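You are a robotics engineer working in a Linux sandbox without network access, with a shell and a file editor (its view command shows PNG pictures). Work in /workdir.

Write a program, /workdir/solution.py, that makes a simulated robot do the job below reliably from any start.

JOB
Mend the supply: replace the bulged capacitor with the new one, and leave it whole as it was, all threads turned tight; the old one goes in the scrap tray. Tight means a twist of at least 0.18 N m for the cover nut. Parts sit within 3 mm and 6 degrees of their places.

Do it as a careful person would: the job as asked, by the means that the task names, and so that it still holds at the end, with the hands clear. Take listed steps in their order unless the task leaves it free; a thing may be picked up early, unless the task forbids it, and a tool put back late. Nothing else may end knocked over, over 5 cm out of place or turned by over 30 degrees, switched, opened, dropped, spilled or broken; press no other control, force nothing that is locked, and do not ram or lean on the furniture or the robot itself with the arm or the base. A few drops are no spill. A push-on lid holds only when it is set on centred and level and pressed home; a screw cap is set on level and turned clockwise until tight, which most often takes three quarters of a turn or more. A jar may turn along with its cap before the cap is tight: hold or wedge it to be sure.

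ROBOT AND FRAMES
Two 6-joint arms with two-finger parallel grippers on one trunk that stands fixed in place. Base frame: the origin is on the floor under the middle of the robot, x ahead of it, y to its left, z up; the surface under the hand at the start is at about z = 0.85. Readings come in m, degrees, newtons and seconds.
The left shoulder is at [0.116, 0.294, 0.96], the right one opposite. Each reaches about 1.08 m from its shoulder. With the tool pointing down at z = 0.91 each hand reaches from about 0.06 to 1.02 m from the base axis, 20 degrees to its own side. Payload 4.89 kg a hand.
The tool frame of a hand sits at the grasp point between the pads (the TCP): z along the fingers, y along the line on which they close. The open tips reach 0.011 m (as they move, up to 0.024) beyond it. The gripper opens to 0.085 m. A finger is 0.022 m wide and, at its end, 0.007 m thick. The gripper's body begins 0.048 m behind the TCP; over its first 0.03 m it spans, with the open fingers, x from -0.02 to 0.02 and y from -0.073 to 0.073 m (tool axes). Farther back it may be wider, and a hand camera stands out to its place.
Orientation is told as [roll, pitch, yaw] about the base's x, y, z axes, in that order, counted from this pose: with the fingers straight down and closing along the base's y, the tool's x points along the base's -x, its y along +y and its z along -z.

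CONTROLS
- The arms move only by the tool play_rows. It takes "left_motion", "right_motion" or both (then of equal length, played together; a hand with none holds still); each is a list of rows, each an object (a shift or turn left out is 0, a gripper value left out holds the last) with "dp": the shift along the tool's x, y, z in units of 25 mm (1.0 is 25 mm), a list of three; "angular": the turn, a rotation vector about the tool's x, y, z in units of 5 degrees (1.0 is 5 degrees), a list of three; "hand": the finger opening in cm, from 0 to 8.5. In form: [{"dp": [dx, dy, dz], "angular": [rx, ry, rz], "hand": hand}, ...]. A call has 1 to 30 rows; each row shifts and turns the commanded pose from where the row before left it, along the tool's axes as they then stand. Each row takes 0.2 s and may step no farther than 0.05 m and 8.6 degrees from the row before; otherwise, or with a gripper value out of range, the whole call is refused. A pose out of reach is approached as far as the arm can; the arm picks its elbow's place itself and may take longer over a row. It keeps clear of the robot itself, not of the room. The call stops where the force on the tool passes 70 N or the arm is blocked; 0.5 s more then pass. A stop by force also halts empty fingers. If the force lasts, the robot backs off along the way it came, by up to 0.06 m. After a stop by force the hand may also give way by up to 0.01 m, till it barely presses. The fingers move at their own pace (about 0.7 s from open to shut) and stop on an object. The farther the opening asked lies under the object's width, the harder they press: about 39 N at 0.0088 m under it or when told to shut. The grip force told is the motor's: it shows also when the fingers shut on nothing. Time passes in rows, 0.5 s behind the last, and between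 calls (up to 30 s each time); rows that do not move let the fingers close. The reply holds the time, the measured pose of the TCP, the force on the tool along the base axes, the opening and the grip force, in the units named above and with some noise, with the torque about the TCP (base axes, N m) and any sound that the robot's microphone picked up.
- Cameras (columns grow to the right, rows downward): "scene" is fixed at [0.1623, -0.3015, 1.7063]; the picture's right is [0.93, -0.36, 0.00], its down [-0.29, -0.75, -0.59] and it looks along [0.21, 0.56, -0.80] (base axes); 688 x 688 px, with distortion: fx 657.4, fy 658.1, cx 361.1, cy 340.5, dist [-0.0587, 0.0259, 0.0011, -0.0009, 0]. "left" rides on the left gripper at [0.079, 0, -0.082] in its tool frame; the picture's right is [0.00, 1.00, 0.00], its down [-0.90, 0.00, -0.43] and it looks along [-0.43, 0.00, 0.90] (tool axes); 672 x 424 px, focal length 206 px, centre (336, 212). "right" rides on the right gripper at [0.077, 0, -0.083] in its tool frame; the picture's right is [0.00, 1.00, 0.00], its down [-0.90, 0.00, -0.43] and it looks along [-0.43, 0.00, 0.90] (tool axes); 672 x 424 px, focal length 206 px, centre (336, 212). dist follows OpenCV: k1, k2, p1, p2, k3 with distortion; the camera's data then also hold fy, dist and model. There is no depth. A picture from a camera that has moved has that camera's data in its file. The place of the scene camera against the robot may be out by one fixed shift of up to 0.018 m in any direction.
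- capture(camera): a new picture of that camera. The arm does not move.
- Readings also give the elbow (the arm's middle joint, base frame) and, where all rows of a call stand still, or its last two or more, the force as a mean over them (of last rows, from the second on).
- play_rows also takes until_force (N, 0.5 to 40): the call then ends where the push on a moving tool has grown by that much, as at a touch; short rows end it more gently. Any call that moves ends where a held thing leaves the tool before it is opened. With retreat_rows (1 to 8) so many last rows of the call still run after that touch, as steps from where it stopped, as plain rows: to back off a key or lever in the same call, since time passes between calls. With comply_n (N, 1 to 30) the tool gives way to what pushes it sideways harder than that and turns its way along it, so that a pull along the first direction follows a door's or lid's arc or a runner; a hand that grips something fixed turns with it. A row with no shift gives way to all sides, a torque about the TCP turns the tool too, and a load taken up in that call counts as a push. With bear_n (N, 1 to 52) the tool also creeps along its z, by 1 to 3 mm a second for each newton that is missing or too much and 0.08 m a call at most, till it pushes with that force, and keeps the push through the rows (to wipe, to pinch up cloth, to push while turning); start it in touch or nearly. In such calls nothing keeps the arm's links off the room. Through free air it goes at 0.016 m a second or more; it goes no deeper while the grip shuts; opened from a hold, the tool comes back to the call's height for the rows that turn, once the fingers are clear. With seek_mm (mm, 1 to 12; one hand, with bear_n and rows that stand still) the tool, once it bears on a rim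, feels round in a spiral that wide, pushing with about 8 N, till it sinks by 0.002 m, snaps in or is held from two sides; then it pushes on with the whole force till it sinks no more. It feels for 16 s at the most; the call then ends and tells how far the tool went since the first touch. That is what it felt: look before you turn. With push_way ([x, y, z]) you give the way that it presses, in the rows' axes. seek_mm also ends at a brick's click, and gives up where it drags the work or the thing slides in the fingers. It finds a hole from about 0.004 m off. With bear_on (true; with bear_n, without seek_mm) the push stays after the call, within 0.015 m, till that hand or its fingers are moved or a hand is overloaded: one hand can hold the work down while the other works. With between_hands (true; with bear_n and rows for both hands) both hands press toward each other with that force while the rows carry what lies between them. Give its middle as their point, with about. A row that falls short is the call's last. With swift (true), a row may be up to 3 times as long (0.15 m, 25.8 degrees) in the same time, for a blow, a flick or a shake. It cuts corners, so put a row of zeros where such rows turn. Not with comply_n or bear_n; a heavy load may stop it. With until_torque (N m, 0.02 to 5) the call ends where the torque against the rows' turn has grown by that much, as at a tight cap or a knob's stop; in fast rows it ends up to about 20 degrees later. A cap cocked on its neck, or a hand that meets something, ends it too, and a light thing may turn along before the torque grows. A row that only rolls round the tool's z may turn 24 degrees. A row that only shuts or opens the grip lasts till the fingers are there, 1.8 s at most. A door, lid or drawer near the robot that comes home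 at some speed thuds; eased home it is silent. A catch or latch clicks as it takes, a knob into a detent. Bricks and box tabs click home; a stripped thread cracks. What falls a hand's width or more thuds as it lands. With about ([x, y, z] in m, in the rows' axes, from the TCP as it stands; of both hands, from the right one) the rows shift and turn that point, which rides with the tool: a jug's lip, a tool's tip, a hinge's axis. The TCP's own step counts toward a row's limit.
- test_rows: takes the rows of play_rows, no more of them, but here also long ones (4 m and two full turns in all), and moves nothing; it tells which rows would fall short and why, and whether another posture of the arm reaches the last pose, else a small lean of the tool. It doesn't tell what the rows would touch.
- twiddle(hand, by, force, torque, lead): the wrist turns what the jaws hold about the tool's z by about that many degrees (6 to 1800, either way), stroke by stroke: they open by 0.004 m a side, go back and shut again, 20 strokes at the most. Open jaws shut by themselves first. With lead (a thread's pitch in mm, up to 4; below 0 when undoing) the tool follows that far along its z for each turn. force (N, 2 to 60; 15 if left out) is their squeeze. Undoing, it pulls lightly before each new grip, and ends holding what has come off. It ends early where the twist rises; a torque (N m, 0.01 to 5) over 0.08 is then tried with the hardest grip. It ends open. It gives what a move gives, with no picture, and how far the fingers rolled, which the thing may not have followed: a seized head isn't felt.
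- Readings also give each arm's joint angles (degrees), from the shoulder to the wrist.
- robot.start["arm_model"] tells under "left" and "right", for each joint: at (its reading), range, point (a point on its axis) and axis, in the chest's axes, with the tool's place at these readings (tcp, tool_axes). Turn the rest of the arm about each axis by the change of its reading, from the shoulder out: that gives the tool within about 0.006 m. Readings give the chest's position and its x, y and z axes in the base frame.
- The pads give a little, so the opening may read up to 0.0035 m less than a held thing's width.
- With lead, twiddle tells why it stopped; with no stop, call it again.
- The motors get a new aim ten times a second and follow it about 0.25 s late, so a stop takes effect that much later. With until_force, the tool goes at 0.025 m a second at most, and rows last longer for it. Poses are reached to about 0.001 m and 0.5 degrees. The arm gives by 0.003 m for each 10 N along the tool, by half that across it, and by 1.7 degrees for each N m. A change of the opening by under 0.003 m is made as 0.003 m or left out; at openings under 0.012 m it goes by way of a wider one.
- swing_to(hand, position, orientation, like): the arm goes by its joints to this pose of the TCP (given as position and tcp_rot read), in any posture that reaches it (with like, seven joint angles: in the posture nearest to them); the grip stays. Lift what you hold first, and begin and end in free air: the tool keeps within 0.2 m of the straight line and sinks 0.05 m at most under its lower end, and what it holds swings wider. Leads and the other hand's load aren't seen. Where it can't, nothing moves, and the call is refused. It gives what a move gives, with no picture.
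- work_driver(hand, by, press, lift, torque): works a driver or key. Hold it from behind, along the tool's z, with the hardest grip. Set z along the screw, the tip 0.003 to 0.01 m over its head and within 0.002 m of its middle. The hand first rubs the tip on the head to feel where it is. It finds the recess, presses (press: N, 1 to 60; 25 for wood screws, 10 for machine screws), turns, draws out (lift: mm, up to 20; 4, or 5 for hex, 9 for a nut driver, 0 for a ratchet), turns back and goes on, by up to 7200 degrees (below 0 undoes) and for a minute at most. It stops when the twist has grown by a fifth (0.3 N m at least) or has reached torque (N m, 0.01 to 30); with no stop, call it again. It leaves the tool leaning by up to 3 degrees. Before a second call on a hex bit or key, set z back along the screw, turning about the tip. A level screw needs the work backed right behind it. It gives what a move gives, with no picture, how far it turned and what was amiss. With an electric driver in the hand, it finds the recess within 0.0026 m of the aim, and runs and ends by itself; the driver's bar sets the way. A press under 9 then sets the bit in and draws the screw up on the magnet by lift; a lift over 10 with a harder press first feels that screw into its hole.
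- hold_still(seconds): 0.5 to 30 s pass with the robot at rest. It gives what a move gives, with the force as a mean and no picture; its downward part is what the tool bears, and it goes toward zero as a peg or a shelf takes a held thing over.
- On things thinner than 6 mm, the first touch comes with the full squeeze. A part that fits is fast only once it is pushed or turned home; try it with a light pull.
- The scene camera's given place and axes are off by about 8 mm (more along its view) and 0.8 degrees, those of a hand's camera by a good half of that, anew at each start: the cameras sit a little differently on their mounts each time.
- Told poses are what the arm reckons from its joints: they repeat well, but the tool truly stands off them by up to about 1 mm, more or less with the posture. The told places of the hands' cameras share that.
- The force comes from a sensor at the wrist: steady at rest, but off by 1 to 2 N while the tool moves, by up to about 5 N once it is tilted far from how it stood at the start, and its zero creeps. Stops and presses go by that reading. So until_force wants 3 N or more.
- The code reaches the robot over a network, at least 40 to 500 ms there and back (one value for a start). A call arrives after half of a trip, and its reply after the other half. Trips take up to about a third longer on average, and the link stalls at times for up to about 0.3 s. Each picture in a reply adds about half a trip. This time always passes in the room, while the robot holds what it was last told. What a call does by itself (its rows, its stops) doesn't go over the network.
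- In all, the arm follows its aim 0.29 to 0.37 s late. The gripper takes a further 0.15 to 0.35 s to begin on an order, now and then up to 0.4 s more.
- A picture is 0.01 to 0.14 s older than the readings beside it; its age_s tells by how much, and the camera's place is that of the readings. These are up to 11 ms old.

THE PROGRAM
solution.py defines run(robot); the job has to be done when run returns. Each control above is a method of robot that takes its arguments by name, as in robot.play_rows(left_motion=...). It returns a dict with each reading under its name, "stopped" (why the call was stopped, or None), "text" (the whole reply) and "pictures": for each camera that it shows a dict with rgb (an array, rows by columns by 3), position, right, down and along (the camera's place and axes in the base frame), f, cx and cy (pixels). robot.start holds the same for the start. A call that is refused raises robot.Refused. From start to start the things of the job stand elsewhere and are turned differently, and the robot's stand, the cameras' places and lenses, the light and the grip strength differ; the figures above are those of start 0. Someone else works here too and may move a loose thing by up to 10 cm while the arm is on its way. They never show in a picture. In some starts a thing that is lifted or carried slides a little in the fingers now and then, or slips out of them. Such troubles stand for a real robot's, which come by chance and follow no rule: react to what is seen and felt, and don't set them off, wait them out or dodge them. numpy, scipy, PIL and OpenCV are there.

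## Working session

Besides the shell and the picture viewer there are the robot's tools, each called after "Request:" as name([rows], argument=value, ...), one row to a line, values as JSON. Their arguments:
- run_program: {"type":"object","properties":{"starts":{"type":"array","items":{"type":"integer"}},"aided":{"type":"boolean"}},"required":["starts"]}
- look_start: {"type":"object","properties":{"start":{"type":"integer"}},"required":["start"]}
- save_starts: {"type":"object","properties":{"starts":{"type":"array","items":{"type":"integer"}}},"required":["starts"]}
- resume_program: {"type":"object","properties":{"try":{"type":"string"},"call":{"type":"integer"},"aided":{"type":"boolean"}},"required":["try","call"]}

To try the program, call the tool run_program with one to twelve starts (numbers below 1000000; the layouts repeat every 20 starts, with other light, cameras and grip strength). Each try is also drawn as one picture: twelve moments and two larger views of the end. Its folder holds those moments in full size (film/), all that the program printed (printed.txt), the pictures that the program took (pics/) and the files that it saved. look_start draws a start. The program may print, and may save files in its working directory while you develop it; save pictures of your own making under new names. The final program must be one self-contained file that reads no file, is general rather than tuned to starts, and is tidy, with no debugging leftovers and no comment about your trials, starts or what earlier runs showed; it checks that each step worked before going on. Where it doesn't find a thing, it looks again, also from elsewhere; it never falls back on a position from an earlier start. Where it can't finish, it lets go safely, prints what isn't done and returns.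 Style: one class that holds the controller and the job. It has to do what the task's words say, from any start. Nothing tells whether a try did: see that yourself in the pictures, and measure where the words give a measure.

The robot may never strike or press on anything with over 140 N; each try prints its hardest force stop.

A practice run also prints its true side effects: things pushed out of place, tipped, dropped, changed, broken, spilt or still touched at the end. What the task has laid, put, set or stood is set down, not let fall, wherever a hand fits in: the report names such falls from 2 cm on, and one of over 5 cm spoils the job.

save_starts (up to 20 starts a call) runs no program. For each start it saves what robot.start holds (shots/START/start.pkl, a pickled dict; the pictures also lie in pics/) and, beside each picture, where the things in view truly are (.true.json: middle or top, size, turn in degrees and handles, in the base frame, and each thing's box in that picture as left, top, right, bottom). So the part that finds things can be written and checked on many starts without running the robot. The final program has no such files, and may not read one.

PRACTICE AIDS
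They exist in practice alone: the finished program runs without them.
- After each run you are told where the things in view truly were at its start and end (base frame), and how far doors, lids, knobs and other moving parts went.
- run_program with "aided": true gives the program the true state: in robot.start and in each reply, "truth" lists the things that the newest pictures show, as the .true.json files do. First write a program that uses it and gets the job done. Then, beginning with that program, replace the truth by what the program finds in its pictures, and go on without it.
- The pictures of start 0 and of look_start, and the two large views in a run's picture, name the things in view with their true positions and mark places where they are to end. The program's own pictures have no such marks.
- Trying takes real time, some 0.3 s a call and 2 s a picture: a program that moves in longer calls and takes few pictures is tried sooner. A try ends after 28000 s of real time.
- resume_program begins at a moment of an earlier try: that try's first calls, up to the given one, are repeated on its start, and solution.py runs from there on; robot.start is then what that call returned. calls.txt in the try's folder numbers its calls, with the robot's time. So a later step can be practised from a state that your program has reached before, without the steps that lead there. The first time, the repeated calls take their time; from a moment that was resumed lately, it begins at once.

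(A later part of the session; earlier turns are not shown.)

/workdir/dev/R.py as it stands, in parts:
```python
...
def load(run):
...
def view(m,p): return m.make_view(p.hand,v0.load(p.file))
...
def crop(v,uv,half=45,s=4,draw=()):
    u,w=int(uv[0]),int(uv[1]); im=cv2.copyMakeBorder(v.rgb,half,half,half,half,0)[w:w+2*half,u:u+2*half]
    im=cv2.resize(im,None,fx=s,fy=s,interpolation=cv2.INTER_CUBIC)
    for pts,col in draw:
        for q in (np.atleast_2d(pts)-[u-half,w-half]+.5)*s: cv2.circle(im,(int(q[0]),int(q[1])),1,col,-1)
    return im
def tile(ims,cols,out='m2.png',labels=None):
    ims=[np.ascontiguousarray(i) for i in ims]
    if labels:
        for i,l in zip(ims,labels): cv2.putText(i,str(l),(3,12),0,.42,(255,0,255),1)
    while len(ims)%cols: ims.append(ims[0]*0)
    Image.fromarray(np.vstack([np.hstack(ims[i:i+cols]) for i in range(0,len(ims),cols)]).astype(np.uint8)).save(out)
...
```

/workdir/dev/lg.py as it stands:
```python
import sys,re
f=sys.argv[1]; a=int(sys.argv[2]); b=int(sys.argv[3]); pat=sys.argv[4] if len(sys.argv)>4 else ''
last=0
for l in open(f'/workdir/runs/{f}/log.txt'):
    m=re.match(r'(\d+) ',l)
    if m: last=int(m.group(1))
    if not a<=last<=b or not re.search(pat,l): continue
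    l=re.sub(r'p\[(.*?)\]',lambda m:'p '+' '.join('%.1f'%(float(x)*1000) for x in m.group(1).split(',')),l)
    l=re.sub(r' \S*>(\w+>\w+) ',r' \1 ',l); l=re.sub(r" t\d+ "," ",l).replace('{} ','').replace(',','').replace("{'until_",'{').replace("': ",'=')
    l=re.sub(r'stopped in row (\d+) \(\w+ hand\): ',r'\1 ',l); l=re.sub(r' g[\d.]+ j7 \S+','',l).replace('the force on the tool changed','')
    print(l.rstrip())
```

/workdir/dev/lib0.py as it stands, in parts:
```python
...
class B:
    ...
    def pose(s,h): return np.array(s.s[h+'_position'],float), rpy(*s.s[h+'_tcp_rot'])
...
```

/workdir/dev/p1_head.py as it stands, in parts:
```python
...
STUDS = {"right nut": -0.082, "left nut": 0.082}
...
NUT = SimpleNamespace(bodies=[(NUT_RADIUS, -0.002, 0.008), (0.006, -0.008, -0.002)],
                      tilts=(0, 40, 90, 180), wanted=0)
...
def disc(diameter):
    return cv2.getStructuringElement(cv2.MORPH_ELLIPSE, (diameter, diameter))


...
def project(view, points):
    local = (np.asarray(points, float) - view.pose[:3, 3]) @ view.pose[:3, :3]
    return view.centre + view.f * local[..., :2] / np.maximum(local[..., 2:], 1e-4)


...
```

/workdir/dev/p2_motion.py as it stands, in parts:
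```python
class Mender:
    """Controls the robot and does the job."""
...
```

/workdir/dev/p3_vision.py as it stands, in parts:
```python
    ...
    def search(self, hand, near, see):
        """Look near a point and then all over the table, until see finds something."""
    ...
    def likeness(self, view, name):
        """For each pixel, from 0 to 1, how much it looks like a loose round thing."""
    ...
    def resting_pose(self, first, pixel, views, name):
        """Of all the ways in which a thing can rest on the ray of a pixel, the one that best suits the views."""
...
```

Request:
run_program(starts=[1,3,6,8], aided=true)

```text
start 1: the program ran to its end; ended at 590 s after 293 calls; force stops 0; side effects: ps new on the floor; picture: runs/027_start1/film.png
truly, at the start (base frame, m): capacitor cover middle [0.416, -0.04, 0.908], turned -90.0 degrees; smoothing capacitor middle [0.416, 0.006, 0.89], turned -90.0 degrees; new capacitor middle [0.329, -0.119, 0.862], turned -139.0 degrees; smoothing capacitor middle [0.416, -0.086, 0.89], turned -90.0 degrees; cover nut middle [0.416, 0.042, 0.928], turned -90.0 degrees; cover nut middle [0.416, -0.122, 0.928], turned -90.0 degrees; bulged capacitor middle [0.416, -0.04, 0.89], turned -90.0 degrees; scrap tray top [0.489, 0.191, 0.854], turned -111.0 degrees; tester switch middle [0.605, -0.313, 0.908], slid to 0.0 (shut 0.0, open 0.014); tester start key middle [0.608, -0.265, 0.902], slid to -0.0 (shut 0.0, open 0.002); tester cover middle [0.614, -0.178, 0.92], turned to -0.0 degrees (shut 0.0, open 100.0); tester dial middle [0.668, -0.275, 0.909], turned to 0.0 degrees (shut 0.0, open 120.0); capacitor tester middle [0.66, -0.24, 0.9], turned -90.0 degrees; small foam holder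 middle [0.497, -0.226, 0.86], turned -96.0 degrees; print key middle [0.631, 0.235, 0.907], slid to -0.0 (shut 0.0, open 0.002); printer switch middle [0.633, 0.167, 0.913], slid to 0.0 (shut 0.0, open 0.014)
truly, at the end (base frame, m): capacitor cover middle [0.42, -0.239, 0.862], turned -104.0 degrees; smoothing capacitor middle [0.416, 0.006, 0.89], turned -90.0 degrees; new capacitor middle [-0.237, -0.414, 0.013], turned 2.0 degrees; smoothing capacitor middle [0.416, -0.086, 0.89], turned -90.0 degrees; cover nut middle [0.525, -0.524, 0.858], turned 70.0 degrees; cover nut middle [0.525, -0.452, 0.858], turned -23.0 degrees; bulged capacitor middle [0.494, 0.204, 0.867], turned 159.0 degrees; scrap tray top [0.489, 0.191, 0.854], turned -111.0 degrees; tester switch middle [0.605, -0.313, 0.908], slid to 0.0 (shut 0.0, open 0.014); 1000 microfarad 16 volt radial capacitor middle [0.62, 0.401, 0.86], turned 0.0 degrees; 1000 microfarad 16 volt radial capacitor middle [0.62, 0.375, 0.86], turned 8.0 degrees; reject tray middle [0.62, 0.375, 0.861], turned -90.0 degrees; 1000 microfarad 16 volt radial capacitor middle [0.62, 0.349, 0.86], turned 16.0 degrees; tester start key middle [0.608, -0.265, 0.902], slid to -0.0 (shut 0.0, open 0.002); tester dial middle [0.668, -0.275, 0.909], turned to 0.0 degrees (shut 0.0, open 120.0); small foam holder middle [0.497, -0.226, 0.86], turned -96.0 degrees
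truly, parts that move: tester switch slides from 0 (shut) to 14 (open) mm: 0 at the start, 0 to 0 on the way, 0 at the end; tester start key slides from 0 (shut) to 2 (open) mm: -0 at the start, -0 to -0 on the way, -0 at the end; tester cover turns from 0 (shut) to 100 (open) degrees: -0 at the start, -0 to -0 on the way, -0 at the end; tester dial turns from 0 (shut) to 120 (open) degrees: 0 at the start, 0 to 0 on the way, 0 at the end; print key slides from 0 (shut) to 2 (open) mm: -0 at the start, -0 to -0 on the way, -0 at the end; printer switch slides from 0 (shut) to 14 (open) mm: 0 at the start, 0 to 0 on the way, 0 at the end; parts scale tare button slides from 0 (shut) to 2 (open) mm: -0 at the start, -0 to -0 on the way, -0 at the end; printer lid turns from 0 (shut) to 100 (open) degrees: -0 at the start, -0 to -0 on the way, -0 at the end
Trouble: the left nut slipped out of the right hand
Trouble: the cover slipped out of the right hand
Trouble: the left hand did not get to where it was sent
Trouble: the new capacitor slipped out of the left hand
Trouble: the right hand did not get to where it was sent
Trouble: the right hand did not get to where it was sent
Trouble: the right hand did not get to where it was sent
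Trouble: the right hand did not get to where it was sent
Trouble: the right hand did not get to where it was sent
Trouble: the right hand did not get to where it was sent
Trouble: the right hand did not get to where it was sent
Not done: plug in the new capacitor, put on the cover, tighten the left nut, tighten the right nut

start 3: the program ran to its end; ended at 718 s after 376 calls; force stops 0; side effects: ps new on the floor; picture: runs/027_start3/film.png
truly, at the start (base frame, m): capacitor cover middle [0.466, -0.04, 0.908], turned -90.0 degrees; smoothing capacitor middle [0.466, 0.006, 0.89], turned -90.0 degrees; new capacitor middle [0.391, -0.075, 0.862], turned -80.0 degrees; smoothing capacitor middle [0.466, -0.086, 0.89], turned -90.0 degrees; cover nut middle [0.466, 0.042, 0.928], turned -90.0 degrees; cover nut middle [0.466, -0.122, 0.928], turned -90.0 degrees; bulged capacitor middle [0.466, -0.04, 0.89], turned -90.0 degrees; scrap tray top [0.513, 0.139, 0.854], turned -6.0 degrees; tester cover middle [0.664, -0.178, 0.92], turned to -0.0 degrees (shut 0.0, open 100.0); tester start key middle [0.658, -0.265, 0.902], slid to -0.0 (shut 0.0, open 0.002); small foam holder middle [0.489, -0.254, 0.86], turned -79.0 degrees; tester switch middle [0.655, -0.313, 0.908], slid to 0.0 (shut 0.0, open 0.014); tester dial middle [0.718, -0.275, 0.909], turned to 0.0 degrees (shut 0.0, open 120.0); capacitor tester middle [0.71, -0.24, 0.9], turned -90.0 degrees; parts scale tare button middle [0.639, -0.055, 0.869], slid to -0.0 (shut 0.0, open 0.002); print key middle [0.681, 0.235, 0.907], slid to -0.0 (shut 0.0, open 0.002)
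truly, at the end (base frame, m): capacitor cover middle [0.5, -0.422, 0.862], turned -95.0 degrees; smoothing capacitor middle [0.466, 0.006, 0.89], turned -90.0 degrees; new capacitor middle [0.965, -0.083, 0.013], turned -119.0 degrees; smoothing capacitor middle [0.466, -0.086, 0.89], turned -90.0 degrees; cover nut middle [0.575, -0.45, 0.858], turned 76.0 degrees; cover nut middle [0.609, -0.273, 0.861], turned -4.0 degrees; bulged capacitor middle [0.518, 0.144, 0.866], turned -95.0 degrees; scrap tray top [0.513, 0.138, 0.854], turned -5.0 degrees; tester switch middle [0.655, -0.313, 0.908], slid to 0.0 (shut 0.0, open 0.014); small foam holder middle [0.49, -0.254, 0.86], turned -79.0 degrees; 1000 microfarad 16 volt radial capacitor middle [0.67, 0.401, 0.86], turned 0.0 degrees; 1000 microfarad 16 volt radial capacitor middle [0.67, 0.375, 0.86], turned 8.0 degrees; reject tray middle [0.67, 0.375, 0.861], turned -90.0 degrees; 1000 microfarad 16 volt radial capacitor middle [0.67, 0.349, 0.86], turned 16.0 degrees; tester start key middle [0.658, -0.265, 0.902], slid to -0.0 (shut 0.0, open 0.002); print key middle [0.681, 0.235, 0.907], slid to -0.0 (shut 0.0, open 0.002)
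truly, parts that move: tester cover turns from 0 (shut) to 100 (open) degrees: -0 at the start, -0 to -0 on the way, -0 at the end; tester start key slides from 0 (shut) to 2 (open) mm: -0 at the start, -0 to -0 on the way, -0 at the end; tester switch slides from 0 (shut) to 14 (open) mm: 0 at the start, 0 to 0 on the way, 0 at the end; tester dial turns from 0 (shut) to 120 (open) degrees: 0 at the start, 0 to 0 on the way, 0 at the end; parts scale tare button slides from 0 (shut) to 2 (open) mm: -0 at the start, -0 to -0 on the way, -0 at the end; print key slides from 0 (shut) to 2 (open) mm: -0 at the start, -0 to -0 on the way, -0 at the end; printer switch slides from 0 (shut) to 14 (open) mm: 0 at the start, 0 to 0 on the way, 0 at the end; printer lid turns from 0 (shut) to 100 (open) degrees: -0 at the start, -0 to -0 on the way, -0 at the end
Trouble: the right nut slipped out of the right hand
Trouble: the left nut slipped out of the right hand
Trouble: the cover slipped out of the right hand
Trouble: the left hand did not get to where it was sent
Trouble: the new capacitor slipped out of the right hand
Trouble: the new capacitor is not to be seen
Trouble: the new capacitor is not to be seen
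Trouble: the new capacitor is not to be seen
Trouble: the new capacitor is not to be seen
Trouble: the new capacitor is not to be seen
Trouble: the new capacitor is not to be seen
Trouble: the new capacitor is not to be seen
Not done: plug in the new capacitor, put on the cover, tighten the left nut, tighten the right nut

start 6: the program ran to its end; ended at 635 s after 335 calls; force stops 0; side effects: ps worn on the floor; ps worn was dropped, not set down; picture: runs/027_start6/film.png
truly, at the start (base frame, m): capacitor cover middle [0.316, 0.06, 0.908], turned -90.0 degrees; smoothing capacitor middle [0.316, 0.106, 0.89], turned -90.0 degrees; new capacitor middle [0.25, -0.042, 0.862], turned -135.0 degrees; smoothing capacitor middle [0.316, 0.014, 0.89], turned -90.0 degrees; cover nut middle [0.316, 0.142, 0.928], turned -90.0 degrees; cover nut middle [0.316, -0.022, 0.928], turned -90.0 degrees; bulged capacitor middle [0.316, 0.06, 0.89], turned -90.0 degrees; scrap tray top [0.358, 0.311, 0.854], turned -114.0 degrees; print key middle [0.531, 0.335, 0.907], slid to -0.0 (shut 0.0, open 0.002); printer switch middle [0.533, 0.267, 0.913], slid to 0.0 (shut 0.0, open 0.014); printer lid middle [0.603, 0.3, 0.908], turned to -0.0 degrees (shut 0.0, open 100.0); 1000 microfarad 16 volt radial capacitor middle [0.52, 0.449, 0.86], turned 16.0 degrees; 1000 microfarad 16 volt radial capacitor middle [0.52, 0.475, 0.86], turned 8.0 degrees; reject tray middle [0.52, 0.475, 0.861], turned -90.0 degrees; tester cover middle [0.514, -0.078, 0.92], turned to -0.0 degrees (shut 0.0, open 100.0); label printer middle [0.561, 0.3, 0.877], turned -90.0 degrees
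truly, at the end (base frame, m): capacitor cover middle [0.316, -0.306, 0.862], turned -90.0 degrees; smoothing capacitor middle [0.316, 0.106, 0.89], turned -90.0 degrees; new capacitor middle [0.25, -0.042, 0.862], turned -135.0 degrees; smoothing capacitor middle [0.316, 0.014, 0.89], turned -90.0 degrees; cover nut middle [0.426, -0.311, 0.858], turned -60.0 degrees; cover nut middle [0.464, -0.375, 0.858], turned 4.0 degrees; scrap tray top [0.358, 0.312, 0.854], turned -114.0 degrees; print key middle [0.531, 0.335, 0.907], slid to -0.0 (shut 0.0, open 0.002); 1000 microfarad 16 volt radial capacitor middle [0.521, 0.475, 0.86], turned 7.0 degrees; 1000 microfarad 16 volt radial capacitor middle [0.521, 0.501, 0.86], turned 0.0 degrees; 1000 microfarad 16 volt radial capacitor middle [0.52, 0.449, 0.86], turned 16.0 degrees; reject tray middle [0.52, 0.475, 0.861], turned -90.0 degrees; printer switch middle [0.533, 0.267, 0.913], slid to 0.0 (shut 0.0, open 0.014); printer lid middle [0.603, 0.3, 0.908], turned to -0.0 degrees (shut 0.0, open 100.0); weighing tray middle [0.625, 0.475, 0.861], turned -90.0 degrees; label printer middle [0.561, 0.3, 0.877], turned -90.0 degrees
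truly, parts that move: print key slides from 0 (shut) to 2 (open) mm: -0 at the start, -0 to -0 on the way, -0 at the end; printer switch slides from 0 (shut) to 14 (open) mm: 0 at the start, 0 to 0 on the way, 0 at the end; printer lid turns from 0 (shut) to 100 (open) degrees: -0 at the start, -0 to -0 on the way, -0 at the end; tester cover turns from 0 (shut) to 100 (open) degrees: -0 at the start, -0 to -0 on the way, -0 at the end; tester start key slides from 0 (shut) to 2 (open) mm: -0 at the start, -0 to -0 on the way, -0 at the end; tester dial turns from 0 (shut) to 120 (open) degrees: 0 at the start, 0 to 0 on the way, 0 at the end; parts scale tare button slides from 0 (shut) to 2 (open) mm: -0 at the start, -0 to -0 on the way, -0 at the end; tester switch slides from 0 (shut) to 14 (open) mm: 0 at the start, 0 to 0 on the way, 0 at the end
Trouble: the right hand did not get to where it was sent
Trouble: the right nut slipped out of the right hand
Trouble: the left nut slipped out of the right hand
Trouble: the left hand did not get to where it was sent
Trouble: something is in the way of the old capacitor
Trouble: something is in the way of the old capacitor
Trouble: something is in the way of the old capacitor
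Trouble: something is in the way of the old capacitor
Trouble: something is in the way of the old capacitor
Trouble: the old capacitor slipped out of the left hand
Trouble: the grip on the old capacitor failed
Not done: scrap the old capacitor, read the socket's polarity, plug in the new capacitor, put on the cover, tighten the left nut, tighten the right nut

start 8: the program ran to its end; ended at 605 s after 280 calls; force stops 0; side effects: none; picture: runs/027_start8/film.png
truly, at the start (base frame, m): capacitor cover middle [0.466, 0.01, 0.908], turned -90.0 degrees; smoothing capacitor middle [0.466, 0.056, 0.89], turned -90.0 degrees; new capacitor middle [0.456, -0.234, 0.862], turned 175.0 degrees; smoothing capacitor middle [0.466, -0.036, 0.89], turned -90.0 degrees; cover nut middle [0.466, 0.092, 0.928], turned -90.0 degrees; cover nut middle [0.466, -0.072, 0.928], turned -90.0 degrees; bulged capacitor middle [0.466, 0.01, 0.89], turned -90.0 degrees; scrap tray top [0.463, 0.216, 0.854], turned -74.0 degrees; tester switch middle [0.655, -0.263, 0.908], slid to 0.0 (shut 0.0, open 0.014); print key middle [0.681, 0.285, 0.907], slid to -0.0 (shut 0.0, open 0.002); printer switch middle [0.683, 0.217, 0.913], slid to 0.0 (shut 0.0, open 0.014); tester start key middle [0.658, -0.215, 0.902], slid to -0.0 (shut 0.0, open 0.002); tester dial middle [0.718, -0.225, 0.909], turned to 0.0 degrees (shut 0.0, open 120.0); tester cover middle [0.664, -0.128, 0.92], turned to -0.0 degrees (shut 0.0, open 100.0); printer lid middle [0.753, 0.25, 0.908], turned to -0.0 degrees (shut 0.0, open 100.0); small foam holder middle [0.566, -0.202, 0.86], turned -117.0 degrees
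truly, at the end (base frame, m): capacitor cover middle [0.466, -0.12, 0.894], turned -86.0 degrees; smoothing capacitor middle [0.466, 0.056, 0.89], turned -90.0 degrees; new capacitor middle [0.456, -0.234, 0.862], turned 175.0 degrees; smoothing capacitor middle [0.466, -0.036, 0.89], turned -90.0 degrees; cover nut middle [0.577, -0.419, 0.858], turned 84.0 degrees; cover nut middle [0.575, -0.351, 0.861], turned -29.0 degrees; bulged capacitor middle [0.466, 0.01, 0.89], turned -90.0 degrees; scrap tray top [0.463, 0.216, 0.854], turned -74.0 degrees; 1000 microfarad 16 volt radial capacitor middle [0.67, 0.425, 0.86], turned 8.0 degrees; reject tray middle [0.67, 0.425, 0.861], turned -90.0 degrees; 1000 microfarad 16 volt radial capacitor middle [0.67, 0.399, 0.86], turned 16.0 degrees; tester switch middle [0.655, -0.263, 0.908], slid to 0.0 (shut 0.0, open 0.014); print key middle [0.681, 0.285, 0.907], slid to -0.0 (shut 0.0, open 0.002); scrap tray middle [0.463, 0.216, 0.863], turned -74.0 degrees; small foam holder middle [0.566, -0.202, 0.86], turned -117.0 degrees; tester start key middle [0.658, -0.215, 0.902], slid to -0.0 (shut 0.0, open 0.002)
truly, parts that move: tester switch slides from 0 (shut) to 14 (open) mm: 0 at the start, 0 to 0 on the way, 0 at the end; print key slides from 0 (shut) to 2 (open) mm: -0 at the start, -0 to -0 on the way, -0 at the end; printer switch slides from 0 (shut) to 14 (open) mm: 0 at the start, 0 to 0 on the way, 0 at the end; tester start key slides from 0 (shut) to 2 (open) mm: -0 at the start, -0 to -0 on the way, -0 at the end; tester dial turns from 0 (shut) to 120 (open) degrees: 0 at the start, 0 to 0 on the way, 0 at the end; tester cover turns from 0 (shut) to 100 (open) degrees: -0 at the start, -0 to -0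 on the way, -0 at the end; printer lid turns from 0 (shut) to 100 (open) degrees: -0 at the start, -0 to -0 on the way, -0 at the end; parts scale tare button slides from 0 (shut) to 2 (open) mm: -0 at the start, -0 to -0 on the way, -0 at the end
Trouble: the right nut slipped out of the right hand
Trouble: the right hand did not get to where it was sent
Trouble: the cover slipped out of the right hand
Trouble: the cover is not to be seen
Trouble: the cover is not to be seen
Trouble: the cover is not to be seen
Trouble: the cover is not to be seen
Trouble: the cover is not to be seen
Trouble: the cover is not to be seen
Trouble: the cover is not to be seen
Not done: take off the cover, scrap the old capacitor, read the socket's polarity, plug in the new capacitor, put on the cover, tighten the left nut, tighten the right nut
```

```bash
cd /workdir/dev; for s in 1 3 6 8; do echo == $s; python3 lg.py 027_start$s 0 999 | grep -E -A1 "NOTE (DROP|rests|loose|cover at)|TROUB" | grep -vE "^--|PIC|DONE" | cut -c1-125 | awk '!s[$0]++' | head -34; done
```

```text
== 1
NOTE DROP ('take_off_nut' 'left nut' 'right') attempt>take_off_nut>unscrew>move
105 r unscrew>move p 416.0 40.8 964.7 r[-0.3 0.0 -177.0] F[0.2 0.0 -0.4] M[0.01 0.04 -0.03] w0.0 STOP test drop
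NOTE TROUBLE the left nut slipped out of the right hand
106 r back_off>feel {force=4.0} p 415.9 40.8 985.0 r[-0.3 0.0 -177.0] F[-0.1 -0.3 -0.4] M[0.06 -0.02 -0.01] w0.0
NOTE DROP ('take_off_cover' 'cover' 'right') attempt>take_off_cover>park>set_down>travel>move
140 r travel>move p 386.6 -290.2 969.9 r[0.1 0.1 90.1] F[0.3 0.6 0.1] M[-0.08 0.04 0.0] w0.0 STOP test drop
NOTE TROUBLE the cover slipped out of the right hand
141 r back_off>feel {force=4.0} p 386.7 -290.0 990.4 r[0.1 0.1 90.1] F[-0.2 0.2 -0.2] M[-0.01 -0.02 -0.01] w0.0
NOTE cover at [ 419.68 -239.78  873.2    -0.14    0.66  -14.44]
NOTE DROP ('scrap_old' 'old capacitor' 'left') attempt>scrap_old>move
162 l scrap_old>move p 416.8 -40.0 926.7 r[-0.3 0.1 -90.1] F[0.7 -0.6 -0.8] M[0.06 0.01 -0.01] w0.0249 STOP test drop
NOTE TROUBLE the left hand did not get to where it was sent
163 l back_off>feel {force=4.0} p 416.8 -40.0 926.7 r[-0.3 0.1 -90.1] F[0.1 -0.1 -0.9] M[0.06 0.02 -0.01] w0.0249 STOP 3
NOTE rests new capacitor 0.7456 0.0 90 [ 330.1474 -117.3592  862.6317] 45.0
202 r travel>move p 384.8 -172.7 985.0 r[0.2 0.0 -44.9] F[0.6 0.5 -0.1] M[-0.06 0.09 0.0] w0.0851
NOTE DROP ('plug_in_new' 'new capacitor' 'left') attempt>plug_in_new>start_in_socket>travel>move
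227 l travel>move p 416.5 -40.2 1000.2 r[0.1 0.4 0.3] F[0.3 -0.5 -0.5] M[0.05 0.04 -0.03] w0.0 STOP test drop thud
NOTE TROUBLE the new capacitor slipped out of the left hand
228 l rise>move p 415.9 -39.8 1030.3 r[0.1 0.4 0.3] F[0.3 -0.6 -0.5] M[0.07 0.05 -0.02] w0.0
NOTE TROUBLE the right hand did not get to where it was sent
237 r rest>move p 452.7 -480.7 1150.2 r[0.2 0.0 0.0] F[0.8 0.7 -0.3] M[-0.1 0.11 -0.01] w0.0851
245 r rest>move p 447.8 -479.5 1148.8 r[0.4 -0.1 -0.1] F[0.9 0.5 -0.2] M[-0.07 0.12 0.0] w0.0851
253 r rest>move p 451.7 -480.7 1149.1 r[0.3 -0.3 -0.1] F[0.7 0.5 0.0] M[-0.07 0.11 0.0] w0.0851
261 r rest>move p 451.2 -479.5 1151.6 r[0.1 0.1 -0.1] F[1.0 0.7 -0.4] M[-0.1 0.16 0.0] w0.0851
269 r rest>move p 452.5 -480.5 1150.4 r[0.3 -0.1 0.5] F[0.4 0.8 -0.2] M[-0.12 0.06 -0.01] w0.0851
277 r rest>move p 452.6 -480.5 1151.0 r[0.3 0.0 0.0] F[1.4 0.6 -0.6] M[-0.07 0.2 -0.01] w0.0851
285 r rest>move p 451.2 -480.6 1149.9 r[0.2 -0.3 0.1] F[0.6 0.2 -0.5] M[-0.03 0.1 -0.02] w0.0851
== 3
NOTE DROP ('take_off_nut' 'right nut' 'right') attempt>take_off_nut>park>set_down>travel>move
66 r travel>move p 537.7 -340.6 969.6 r[-0.1 0.1 114.9] F[-0.6 0.6 0.1] M[-0.08 -0.08 0.02] w0.0 STOP test drop
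NOTE TROUBLE the right nut slipped out of the right hand
67 r back_off>feel {force=4.0} p 537.6 -340.6 990.2 r[-0.1 0.1 114.9] F[0.2 1.1 0.1] M[-0.14 0.02 -0.01] w0.0
NOTE rests right nut 0.4917 0.0 0 [ 609.6841 -274.6069  857.6102] 0.0
NOTE DROP ('take_off_nut' 'left nut' 'right') attempt>take_off_nut>unscrew>move
115 r unscrew>move p 464.8 42.0 964.8 r[0.1 -0.1 -179.9] F[-1.0 0.7 2.4] M[-0.09 -0.04 0.0] w0.0 STOP test drop
NOTE TROUBLE the left nut slipped out of the right hand
116 r back_off>feel {force=4.0} p 464.5 41.8 984.2 r[0.1 -0.1 -179.9] F[0.0 0.3 0.3] M[-0.06 0.01 0.0] w0.0
NOTE DROP ('take_off_cover' 'cover' 'right') attempt>take_off_cover>park>set_down>travel>move
151 r travel>move p 464.8 -419.9 908.4 r[0.0 -0.2 89.8] F[-0.6 -0.3 0.2] M[0.04 -0.09 0.03] w0.0 STOP test drop
NOTE TROUBLE the cover slipped out of the right hand
152 r back_off>feel {force=4.0} p 464.9 -419.8 928.2 r[0.0 -0.2 89.8] F[-0.6 0.2 -0.1] M[-0.04 -0.09 0.0] w0.0
NOTE cover at [ 498.7  -422.02  873.87   -0.09    0.68   -4.84]
NOTE DROP ('scrap_old' 'old capacitor' 'left') attempt>scrap_old>move
174 l scrap_old>move p 465.8 -40.4 928.3 r[-0.3 0.2 -90.1] F[-0.4 -0.6 0.1] M[0.07 0.01 -0.02] w0.025 STOP test drop
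NOTE TROUBLE the left hand did not get to where it was sent
175 l back_off>feel {force=4.0} p 466.0 -40.3 948.1 r[-0.2 0.2 -90.1] F[-0.4 -0.2 0.0] M[0.02 -0.06 -0.02] w0.025
NOTE rests old capacitor 0.6079 0.0 90 [519.0627 208.3378 862.1102] 75.0
NOTE loose old capacitor (74.99999999999999 array([ 0. -0.  0.])) 0.0323 0
201 l travel>move p 518.7 208.4 984.0 r[-0.1 -0.3 75.1] F[0.0 -0.3 0.2] M[0.05 0.01 0.01] w0.0406
NOTE rests new capacitor 0.5402 0.0 90 [389.1419 -71.3317 862.1102] 105.0
232 r travel>move p 464.4 -52.2 984.7 r[-0.1 0.0 15.1] F[0.6 0.3 0.4] M[-0.02 0.08 0.0] w0.0851
NOTE DROP ('plug_in_new' 'new capacitor' 'right') attempt>plug_in_new>hand_over>move
244 r hand_over>move p 465.2 -280.3 969.8 r[-0.1 0.3 90.3] F[-0.2 0.6 0.6] M[-0.09 -0.03 0.01] w0.0 STOP test drop
NOTE TROUBLE the new capacitor slipped out of the right hand
245 r back_off>feel {force=4.0} p 464.8 -280.0 989.6 r[-0.1 0.3 90.3] F[1.1 0.3 -0.3] M[-0.06 0.15 -0.01] w0.0
NOTE TROUBLE the new capacitor is not to be seen
264 r rest>move p 449.8 -480.0 1148.4 r[0.4 0.2 -0.2] F[0.0 0.6 0.6] M[-0.1 0.02 0.0] w0.0851
281 r rest>move p 448.8 -479.6 1148.7 r[0.0 0.0 0.1] F[0.1 0.8 0.7] M[-0.12 0.04 0.0] w0.0851
298 r rest>move p 447.7 -479.6 1149.7 r[0.5 0.1 0.1] F[-0.1 0.5 -0.2] M[-0.09 0.0 0.0] w0.0851
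315 r rest>move p 450.2 -480.3 1149.7 r[0.2 -0.3 0.0] F[0.7 0.3 0.0] M[-0.06 0.12 0.0] w0.0851
332 r rest>move p 450.9 -479.9 1148.3 r[0.3 0.0 0.0] F[0.1 0.3 0.9] M[-0.06 0.03 0.0] w0.0851
349 r rest>move p 450.9 -479.9 1148.2 r[0.4 0.1 0.1] F[-0.2 0.6 0.6] M[-0.1 -0.03 0.0] w0.0851
== 6
NOTE DROP ('take_off_nut' 'right nut' 'right') attempt>take_off_nut>unscrew>move
64 r unscrew>move p 315.9 -21.8 960.2 r[-0.1 0.1 -175.6] F[-0.7 0.5 0.4] M[0.02 -0.07 0.0] w0.0256 STOP test drop
NOTE TROUBLE the right hand did not get to where it was sent
65 r back_off>feel {force=4.0} p 315.7 -22.1 980.6 r[-0.1 0.2 -175.6] F[0.0 0.3 -0.3] M[-0.03 0.0 0.01] w0.0256
NOTE TROUBLE the right nut slipped out of the right hand
70 r back_off>feel {force=4.0} p 425.9 -349.9 931.5 r[-0.1 -0.2 -89.8] F[0.1 0.2 -0.2] M[-0.03 0.0 -0.01] w0.0
NOTE rests right nut 0.8339 0.0 0 [ 463.8324 -375.2115  858.4588] 0.0
NOTE DROP ('take_off_nut' 'left nut' 'right') attempt>take_off_nut>park>set_down>travel>move
123 r travel>move p 331.2 77.4 970.7 r[-0.1 -0.1 156.0] F[-0.5 0.5 0.0] M[-0.05 -0.06 -0.01] w0.0 STOP test drop
NOTE TROUBLE the left nut slipped out of the right hand
124 r back_off>feel {force=4.0} p 331.1 77.1 990.5 r[-0.1 -0.1 156.0] F[0.2 0.2 -0.3] M[-0.02 0.02 -0.01] w0.0
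NOTE rests left nut 0.6622 0.07 0 [324.398  105.8868 928.4588] 0.0
141 r travel>move p 372.3 -209.3 1127.8 r[0.1 -0.2 0.0] F[-0.5 0.7 0.0] M[-0.08 -0.07 -0.02] w0.0853
NOTE loose left nut (-0.0 array([ 0. -0.  0.])) 0.0308 0
143 r travel>move p 324.5 106.3 1054.9 r[-0.1 0.2 0.0] F[-0.3 0.5 0.5] M[-0.06 -0.06 -0.03] w0.0424
NOTE rests left nut 0.8301 0.0 0 [ 425.5928 -310.0477  858.4588] 0.0
NOTE DROP ('scrap_old' 'old capacitor' 'left') attempt>scrap_old>move
190 l scrap_old>move p 317.0 59.6 937.5 r[0.1 0.2 -89.7] F[1.0 -0.1 -0.3] M[0.02 0.06 -0.01] w0.0248 STOP test drop
NOTE TROUBLE the left hand did not get to where it was sent
191 l back_off>feel {force=4.0} p 316.6 59.8 957.3 r[0.1 0.2 -89.7] F[1.0 -0.4 -0.6] M[0.09 0.14 -0.02] w0.0248
NOTE TROUBLE something is in the way of the old capacitor
198 l back_off>feel {force=4.0} p 345.9 434.3 934.2 r[0.1 0.2 -90.2] F[0.9 -0.4 -0.3] M[0.08 0.13 -0.01] w0.0248
206 l back_off>feel {force=4.0} p 346.4 434.1 933.6 r[0.3 0.0 90.3] F[-0.3 -0.1 -0.2] M[0.03 -0.04 -0.03] w0.0248
214 l back_off>feel {force=4.0} p 346.9 434.4 933.9 r[0.0 0.1 90.0] F[0.6 -0.2 -0.7] M[0.03 0.09 -0.02] w0.0248
222 l back_off>feel {force=4.0} p 346.1 434.3 935.5 r[-0.3 0.1 -89.8] F[0.9 -0.4 -0.7] M[0.06 0.12 -0.02] w0.0244
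230 l back_off>feel {force=4.0} p 346.2 433.8 938.5 r[0.1 -0.1 -89.9] F[0.8 -0.3 0.0] M[0.06 0.12 -0.02] w0.0244
NOTE TROUBLE the old capacitor slipped out of the left hand
234 l rest>move p 449.9 480.7 1150.4 r[-0.3 0.1 0.1] F[0.7 -0.5 0.6] M[0.06 0.09 -0.01] w0.0  thud
NOTE rests old capacitor 0.387 0.0 90 [520.7181 462.3229 862.9588] 90.0
249 l travel>move p 452.5 377.4 985.1 r[-0.1 -0.2 0.0] F[0.7 -0.2 0.3] M[0.04 0.13 -0.01] w0.0853
NOTE rests old capacitor 0.0555 0.0 90 [376.9905 270.6868 862.9588] 75.0
257 l travel>move p 370.0 290.3 984.9 r[0.1 0.0 0.0] F[1.2 -1.2 1.0] M[0.2 0.18 0.0] w0.0853
NOTE rests old capacitor 0.2942 0.0 90 [300.1467 167.8525 862.9588] 165.0
265 l travel>move p 373.4 260.0 1126.2 r[-0.1 -0.2 0.0] F[1.0 -1.0 0.2] M[0.14 0.14 -0.01] w0.0853
== 8
NOTE DROP ('take_off_nut' 'right nut' 'right') attempt>take_off_nut>park>set_down>travel>move
68 r travel>move p 575.5 -399.8 969.3 r[-0.1 -0.2 90.2] F[-0.4 0.0 -0.6] M[0.0 -0.02 0.0] w0.0 STOP test drop
NOTE TROUBLE the right nut slipped out of the right hand
69 r back_off>feel {force=4.0} p 575.9 -399.4 988.8 r[-0.1 -0.2 90.2] F[0.0 -0.2 -0.5] M[0.02 0.03 -0.02] w0.0
NOTE rests right nut 0.7718 0.0 0 [ 575.4719 -350.0892  857.453 ] 0.0
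NOTE DROP ('take_off_nut' 'left nut' 'right') attempt>take_off_nut>unscrew>move
120 r unscrew>move p 465.1 91.7 961.2 r[0.1 -0.1 -176.3] F[0.3 -2.5 -0.4] M[-0.11 0.04 -0.01] w0.026 STOP test drop
NOTE TROUBLE the right hand did not get to where it was sent
121 r back_off>feel {force=4.0} p 465.1 91.7 961.4 r[0.0 -0.1 -176.3] F[0.1 0.3 -0.1] M[-0.05 0.02 -0.01] w0.026 STOP 3
NOTE DROP ('take_off_cover' 'cover' 'right') attempt>take_off_cover>park>set_down>travel>move
152 r travel>move p 465.9 -138.3 969.3 r[0.2 0.0 90.0] F[0.0 0.9 0.1] M[-0.14 0.02 -0.02] w0.0 STOP test drop
NOTE TROUBLE the cover slipped out of the right hand
153 r back_off>feel {force=4.0} p 465.9 -138.4 989.3 r[0.2 0.0 90.0] F[-0.1 0.2 -1.0] M[-0.02 -0.01 -0.02] w0.0
NOTE TROUBLE the cover is not to be seen
172 r rest>move p 449.7 -480.0 1148.7 r[-0.2 -0.2 -0.3] F[0.9 0.0 -0.3] M[0.01 0.14 -0.01] w0.0852
189 r rest>move p 449.8 -479.6 1149.3 r[0.0 -0.2 0.2] F[0.7 0.1 0.0] M[0.01 0.1 0.0] w0.0852
206 r rest>move p 451.0 -479.2 1148.7 r[-0.1 0.0 0.1] F[0.7 -0.1 -0.4] M[0.01 0.12 0.0] w0.0852
223 r rest>move p 450.7 -479.8 1149.6 r[0.0 -0.1 0.0] F[0.8 -0.5 -0.5] M[0.08 0.12 -0.01] w0.0852
240 r rest>move p 449.8 -479.1 1149.7 r[0.0 -0.2 0.0] F[0.3 0.2 -0.3] M[-0.04 0.07 -0.03] w0.0852
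257 r rest>move p 450.4 -479.8 1148.5 r[0.1 -0.1 -0.1] F[1.0 0.0 -0.2] M[0.01 0.19 -0.02] w0.0852
274 r rest>move p 449.7 -480.5 1149.7 r[0.0 0.1 -0.1] F[0.2 0.2 0.1] M[-0.02 0.05 -0.02] w0.0852
```

```bash
cd /workdir/dev; python3 lg.py 027_start1 229 236 | cut -c1-150; cat > t8.py <<'E'
from R import *
ims=[]
for run in ['027_start3','027_start8']:
    m,P=load(run)
    ps=[p for p in P if 'take_off_nut>put_right>locate' in p.where][:5]
    t=[t for t in ps[-1].truth if t['name']=='cover nut' and t['centre'][2]<.9]; print(t)
    for p in ps:
        v=view(m,p); ims.append(crop(v,project(v,t[0]['centre']),30,4))
m,P=load('027_start8')
ps=[p for p in P if 'locate_cover' in p.where][:5]
t=[t for t in ps[0].truth if t['name']=='capacitor cover']; print(t)
for p in ps:
    v=view(m,p); ims.append(crop(v,project(v,t[0]['centre']),120,1))
tile(ims,5)
E
python3 t8.py
```

```text
229 l rest>move p 450.0 479.5 1149.6 r[-0.3 -0.4 -0.2] F[0.1 -0.3 -0.6] M[0.04 0.02 -0.01] w0.0
230 r travel>move p 494.6 -39.8 1047.5 r[-0.2 -0.1 -0.2] F[0.8 0.3 -0.4] M[-0.04 0.1 0.0] w0.0851
231 PIC right attempt>plug_in_new>pick_new>locate_new>put_right>locate>search>look_down_on>look
232 r travel>move p 472.2 -40.4 1127.0 r[-0.1 -0.2 -0.2] F[0.2 0.5 -0.3] M[-0.06 0.03 0.01] w0.0851
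233 PIC right attempt>plug_in_new>pick_new>locate_new>put_right>locate>search>look_down_on>look
234 r travel>move p 602.7 -89.9 1126.6 r[0.0 0.2 -0.1] F[0.8 0.5 -0.4] M[-0.06 0.11 -0.01] w0.0851
235 PIC right attempt>plug_in_new>pick_new>locate_new>put_right>locate>search>look_down_on>look
236 r travel>move p 682.7 181.0 1035.2 r[0.4 -0.4 -0.1] F[0.5 0.0 0.1] M[0.01 0.07 0.0] w0.0851
NOTE TROUBLE the right hand did not get to where it was sent
[{'name': 'cover nut', 'centre': [0.609, -0.273, 0.861], 'size': [0.026, 0.026, 0.016], 'yaw': -4.0, 'tilt': 45, 'foot_top_z': [0.842, 0.879]}]
[{'name': 'cover nut', 'centre': [0.575, -0.351, 0.861], 'size': [0.026, 0.026, 0.016], 'yaw': -29.0, 'tilt': 45, 'foot_top_z': [0.843, 0.879]}]
[{'name': 'capacitor cover', 'centre': [0.466, -0.12, 0.894], 'size': [0.194, 0.044, 0.024], 'yaw': -86.0, 'tilt': 56, 'foot_top_z': [0.841, 0.947]}]
```

View /workdir/dev/m2.png

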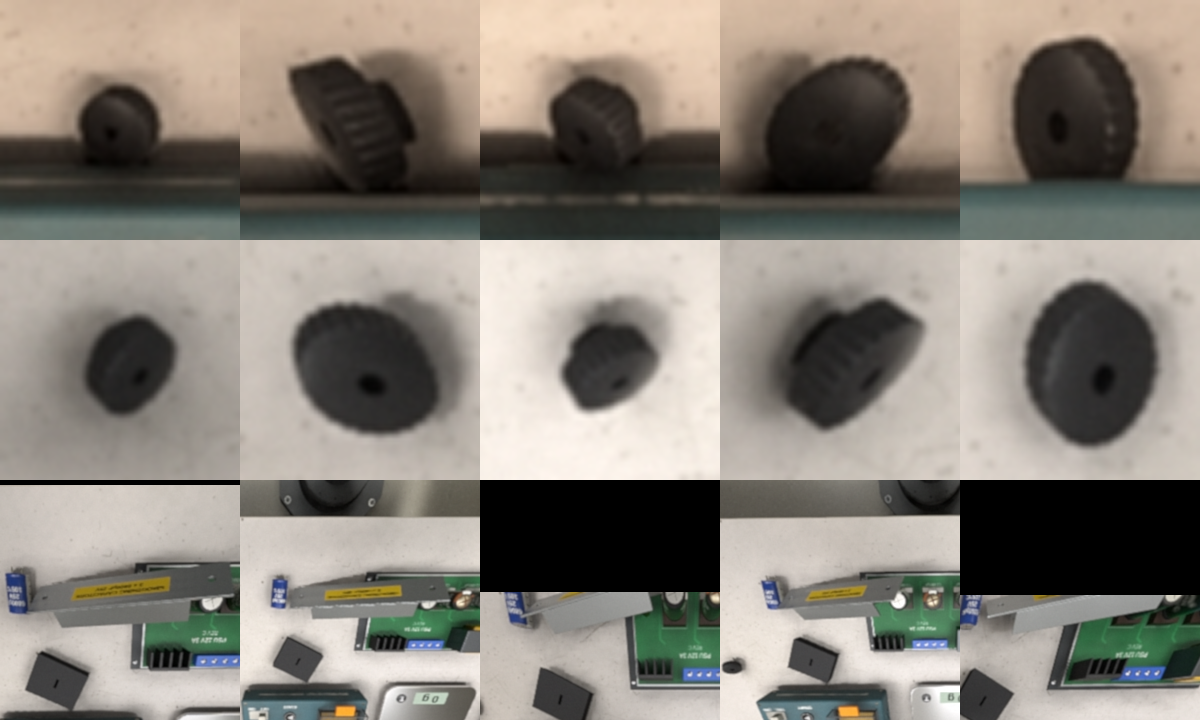

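```bash
cd /workdir/dev; cat > t9.py <<'E'
from R import *
import builtins
def cases():
    for run in sorted(os.path.basename(r) for r in glob.glob('../runs/02[6-9]*')+glob.glob('../runs/03*')):
        if len(sys.argv)>1 and not re.search(sys.argv[1],run): continue
        m,P=load(run); notes=[]; n=0
        for l in open(f'../runs/{run}/log.txt'):
            if l[0].isdigit(): n=int(l.split()[0])
            if l.startswith('NOTE rests'): notes.append((n,' '.join(l.split()[2:4]),np.array(re.search(r'\[(.*)\]',l).group(1).split(),float)/1000))
        for n,name,pos in notes:
            i=[k for k,p in enumerate(P) if p.n==n][0]
            tn={'right nut':'cover nut','left nut':'cover nut','old capacitor':'bulged capacitor'}.get(name,name)
            ts=[t for p in P[i-3:i+1] for t in p.truth or [] if t['name']==tn and np.linalg.norm(np.array(t['centre'])-pos)<.03]
            m.fitted={'cover'} if any(t['name']=='capacitor cover' and t['centre'][2]>.9 for t in P[i].truth or []) else set()
            yield run,m,name,[view(m,p) for p in P[i-3:i+1]],pos,ts[-1] if ts else None
if __name__=='__main__':
  for run,m,name,views,pos,t in cases():
    got=[]
    def mx(o,**k):
        if k and isinstance(o,list) and hasattr(o[0],'tilt'): got.extend(o)
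        return builtins.max(o,**k)
    max=lambda *a,**k: mx(a[0],**k) if len(a)==1 else builtins.max(*a,**k)
    first=SimpleNamespace(**vars(views[-1])); t0=time.time()
    th=m.resting_pose(first,project(first,pos),views,name)
    best={}
    for o in got: best[o.tilt]=builtins.max(best.get(o.tilt,0),round(o.score,2))
    print(run[:3],run[9:],name[:5],'T',t and t['tilt'],'->',th.tilt,th.level,best,t and ((th.pose[:3,3]-t['centre'])*1000).round(1),round(time.time()-t0,1))
E
python3 t9.py
```

```text
026 25 new c T 90 -> 90 0.0 {} [-1.   3.5  1.5] 2.0
026 25 left  T 0 -> 0 0.0 {} [-0.6 -0.9  1. ] 2.1
026 25 right T 0 -> 0 0.0 {} [-0.7 -0.4  1. ] 2.2
026 30 new c T 90 -> 90 0.0 {} [2.9 3.6 1.5] 2.0
026 30 left  T 0 -> 0 0.0 {} [-0.7  0.3  1. ] 2.2
026 30 right T 0 -> 0 0.0 {} [0.5 0.2 1. ] 2.2
026 32 new c T 90 -> 90 0.0 {} [-0.1 -3.1  1.1] 2.0
026 32 new c T 90 -> 90 0.0 {} [ 1.9 -3.2  0.1] 2.0
026 32 left  T 0 -> 0 0.0 {} [ 1.2 -0.7  0.6] 2.2
026 32 right T 0 -> 0 0.0 {} [0.2 0.4 0.6] 2.3
026 33 old c T 90 -> 90 0.0 {} [ 3.6  0.9 -0.1] 2.2
026 33 new c T 90 -> 90 0.0 {} [-0.6 -3.5  0.9] 2.0
026 33 left  T 0 -> 0 0.0 {} [0.9 0.5 0.4] 2.3
026 33 right T 0 -> 0 0.0 {} [0.4 0.8 0.4] 2.3
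027 1 new c T 90 -> 90 0.0 {} [0.1 0.6 0.6] 2.1
027 3 right T 45 -> 0 0.0 {} [ 0.7 -1.6 -3.4] 2.2
027 3 old c T 90 -> 90 0.0 {} [-2.9 -4.7 -0.9] 2.1
027 3 new c T 90 -> 90 0.0 {} [-1.9  3.7  0.1] 2.0
027 6 right T 0 -> 0 0.0 {} [-0.2  0.8  0.5] 2.2
027 6 left  T 0 -> 0 0.07 {} [-0.6 -0.1  0.5] 2.2
027 6 left  T 0 -> 0 0.0 {} [-0.4  1.   0.5] 2.2
027 6 old c T None -> 90 0.0 {} None 2.0
027 6 old c T None -> 70 0.07 {} None 2.0
027 6 old c T None -> 90 0.0 {} None 2.0
027 6 old c T None -> 90 0.0 {} None 1.9
027 6 old c T None -> 90 0.0 {} None 2.0
027 6 old c T None -> 90 0.011 {} None 2.0
027 6 old c T None -> 90 0.0 {} None 2.0
027 6 old c T None -> 90 0.0 {} None 2.1
027 6 old c T None -> 90 0.0 {} None 2.0
027 8 right T 45 -> 0 0.0 {} [ 0.5  0.9 -3.5] 2.1
```

```bash
cd /workdir/dev; sed -i 's/^    max=lambda/    import R; R.max=lambda/' t9.py; python3 t9.py '027_start[38]|026_start25' | cut -c1-150; cat > t8.py <<'E'
from t9 import *
ims=[]
for run,m,name,views,pos,t in cases():
    if 'nut' not in name: continue
    for v in views:
        like=m.likeness(v,name); u=project(v,t['centre'])
        w=SimpleNamespace(rgb=(np.dstack([like]*3)*255).astype(np.uint8))
        ims+= [crop(v,u,25,4),crop(w,u,25,4)]
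tile(ims,8)
E
python3 t8.py '027_start[38]'
```

```text
026 25 new c T 90 -> 90 0.0 {0: 0.47, 70: 0.73, 90: 0.77} [-1.   3.5  1.5] 2.0
026 25 left  T 0 -> 0 0.0 {0: 0.75, 40: 0.69, 90: 0.54, 180: 0.69} [-0.6 -0.9  1. ] 2.1
026 25 right T 0 -> 0 0.0 {0: 0.74, 40: 0.7, 90: 0.54, 180: 0.7} [-0.7 -0.4  1. ] 2.1
027 3 right T 45 -> 0 0.0 {0: 0.49, 40: 0.51, 90: 0.46, 180: 0.5} [ 0.7 -1.6 -3.4] 2.1
027 3 old c T 90 -> 90 0.0 {0: 0.39, 70: 0.58, 90: 0.62} [-2.9 -4.7 -0.9] 2.1
027 3 new c T 90 -> 90 0.0 {0: 0.33, 70: 0.51, 90: 0.53} [-1.9  3.7  0.1] 1.9
027 8 right T 45 -> 0 0.0 {0: 0.77, 40: 0.76, 90: 0.66, 180: 0.74} [ 0.5  0.9 -3.5] 2.2
```

View /workdir/dev/m2.png

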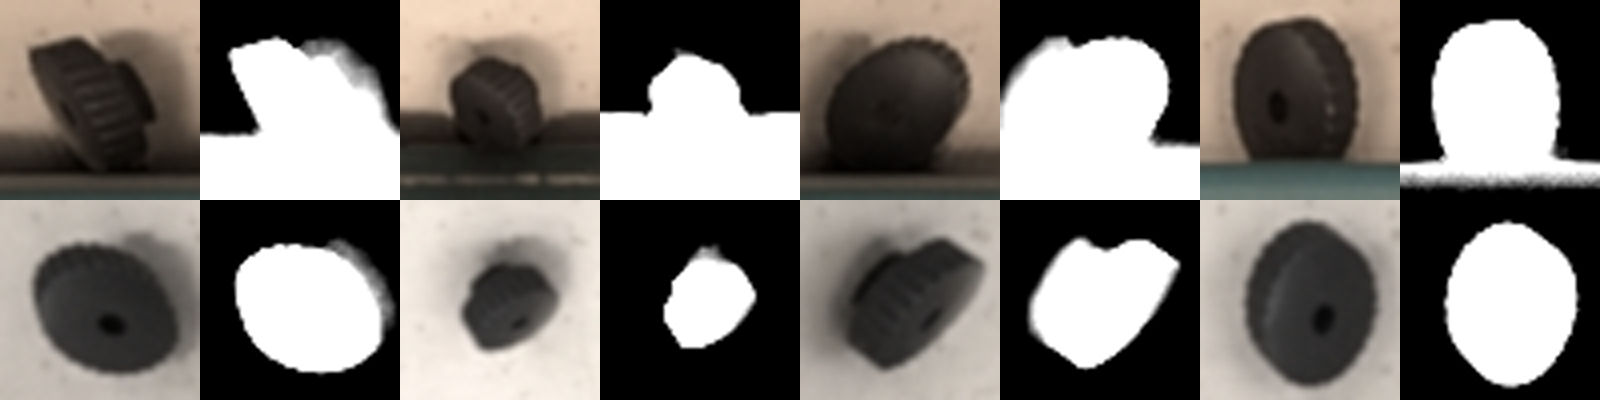

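```bash
cd /workdir/dev; cat > t8.py <<'E'
from t9 import *
import R
C=[c for c in cases() if c[5]]
C=[c for c in C if c[5]['tilt']==45]+[c for c in C if c[5]['tilt']==0][::3]+[c for c in C if c[5]['tilt']==90][::2]
R.NUT.bodies[1]=(0.007,-0.008,-0.002); R.NUT.tilts=(0,45,90,180)
like0=Mender.likeness
def soft(self,view,name):
    l=like0(self,view,name)
    if name not in STUDS: return l
    c=view.rgb.max(2).astype(np.float32); return np.clip((0.7-c/np.percentile(c,75))/0.5,0,1)*(cv2.dilate(l,disc(7))>0)
def mk(a,b):
    def so(image,mask):
        mask=np.pad(mask,4); i=mask-cv2.erode(mask,disc(a)); o=cv2.dilate(mask,disc(b))-mask
        return cv2.filter2D(image,-1,i/i.sum()-o/o.sum(),borderType=cv2.BORDER_CONSTANT)
    return so
for lab,lk,so in (('hard 99/9',like0,mk(99,9)),('hard 5/5',like0,mk(5,5)),('soft 5/5',soft,mk(5,5)),('soft 3/3',soft,mk(3,3))):
  print(lab); Mender.likeness=lk; R.standing_out=so
  for run,m,name,views,pos,t in C:
    got=[]
    def mx(o,**k):
        if k and isinstance(o,list) and hasattr(o[0],'tilt'): got.extend(o)
        return builtins.max(o,**k)
    R.max=lambda *a,**k: mx(a[0],**k) if len(a)==1 else builtins.max(*a,**k)
    first=views[-1]; th=m.resting_pose(first,project(first,pos),views,name); best={}
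    for o in got: best[o.tilt]=builtins.max(best.get(o.tilt,0),round(o.score,2))
    print('  ',t['tilt'],list(best.values()),end='')
  print()
E
python3 t8.py
```

```text
hard 99/9
   45 [0.49, 0.51, 0.46, 0.5]   45 [0.77, 0.78, 0.66, 0.74]   0 [0.75, 0.67, 0.56, 0.69]   0 [0.82, 0.76, 0.63, 0.75]   0 [0.81, 0.73, 0.6, 0.72]   0 [0.24, 0.24, 0.24, 0.17]   90 [0.47, 0.73, 0.77]   90 [0.53, 0.72, 0.83]   90 [0.47, 0.64, 0.76]   90 [0.37, 0.67, 0.72]   90 [0.33, 0.51, 0.53]
hard 5/5
   45 [0.3, 0.34, 0.29, 0.26]   45 [0.35, 0.39, 0.37, 0.32]   0 [0.45, 0.42, 0.35, 0.41]   0 [0.49, 0.48, 0.37, 0.42]   0 [0.49, 0.46, 0.37, 0.4]   0 [0.13, 0.12, 0.11, 0.1]   90 [0.17, 0.26, 0.27]   90 [0.22, 0.28, 0.39]   90 [0.23, 0.27, 0.39]   90 [0.13, 0.24, 0.24]   90 [0.15, 0.23, 0.19]
soft 5/5
   45 [0.25, 0.3, 0.26, 0.21]   45 [0.28, 0.33, 0.33, 0.3]   0 [0.39, 0.37, 0.32, 0.33]   0 [0.41, 0.4, 0.3, 0.36]   0 [0.44, 0.4, 0.32, 0.34]   0 [0.14, 0.15, 0.12, 0.08]   90 [0.17, 0.26, 0.27]   90 [0.22, 0.28, 0.39]   90 [0.23, 0.27, 0.39]   90 [0.13, 0.24, 0.24]   90 [0.15, 0.23, 0.19]
soft 3/3
   45 [0.12, 0.16, 0.14, 0.11]   45 [0.14, 0.17, 0.16, 0.15]   0 [0.19, 0.21, 0.16, 0.16]   0 [0.2, 0.22, 0.15, 0.18]   0 [0.2, 0.22, 0.17, 0.17]   0 [0.07, 0.07, 0.07, 0.04]   90 [0.11, 0.14, 0.15]   90 [0.12, 0.15, 0.22]   90 [0.11, 0.16, 0.22]   90 [0.06, 0.12, 0.12]   90 [0.09, 0.13, 0.1]
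```

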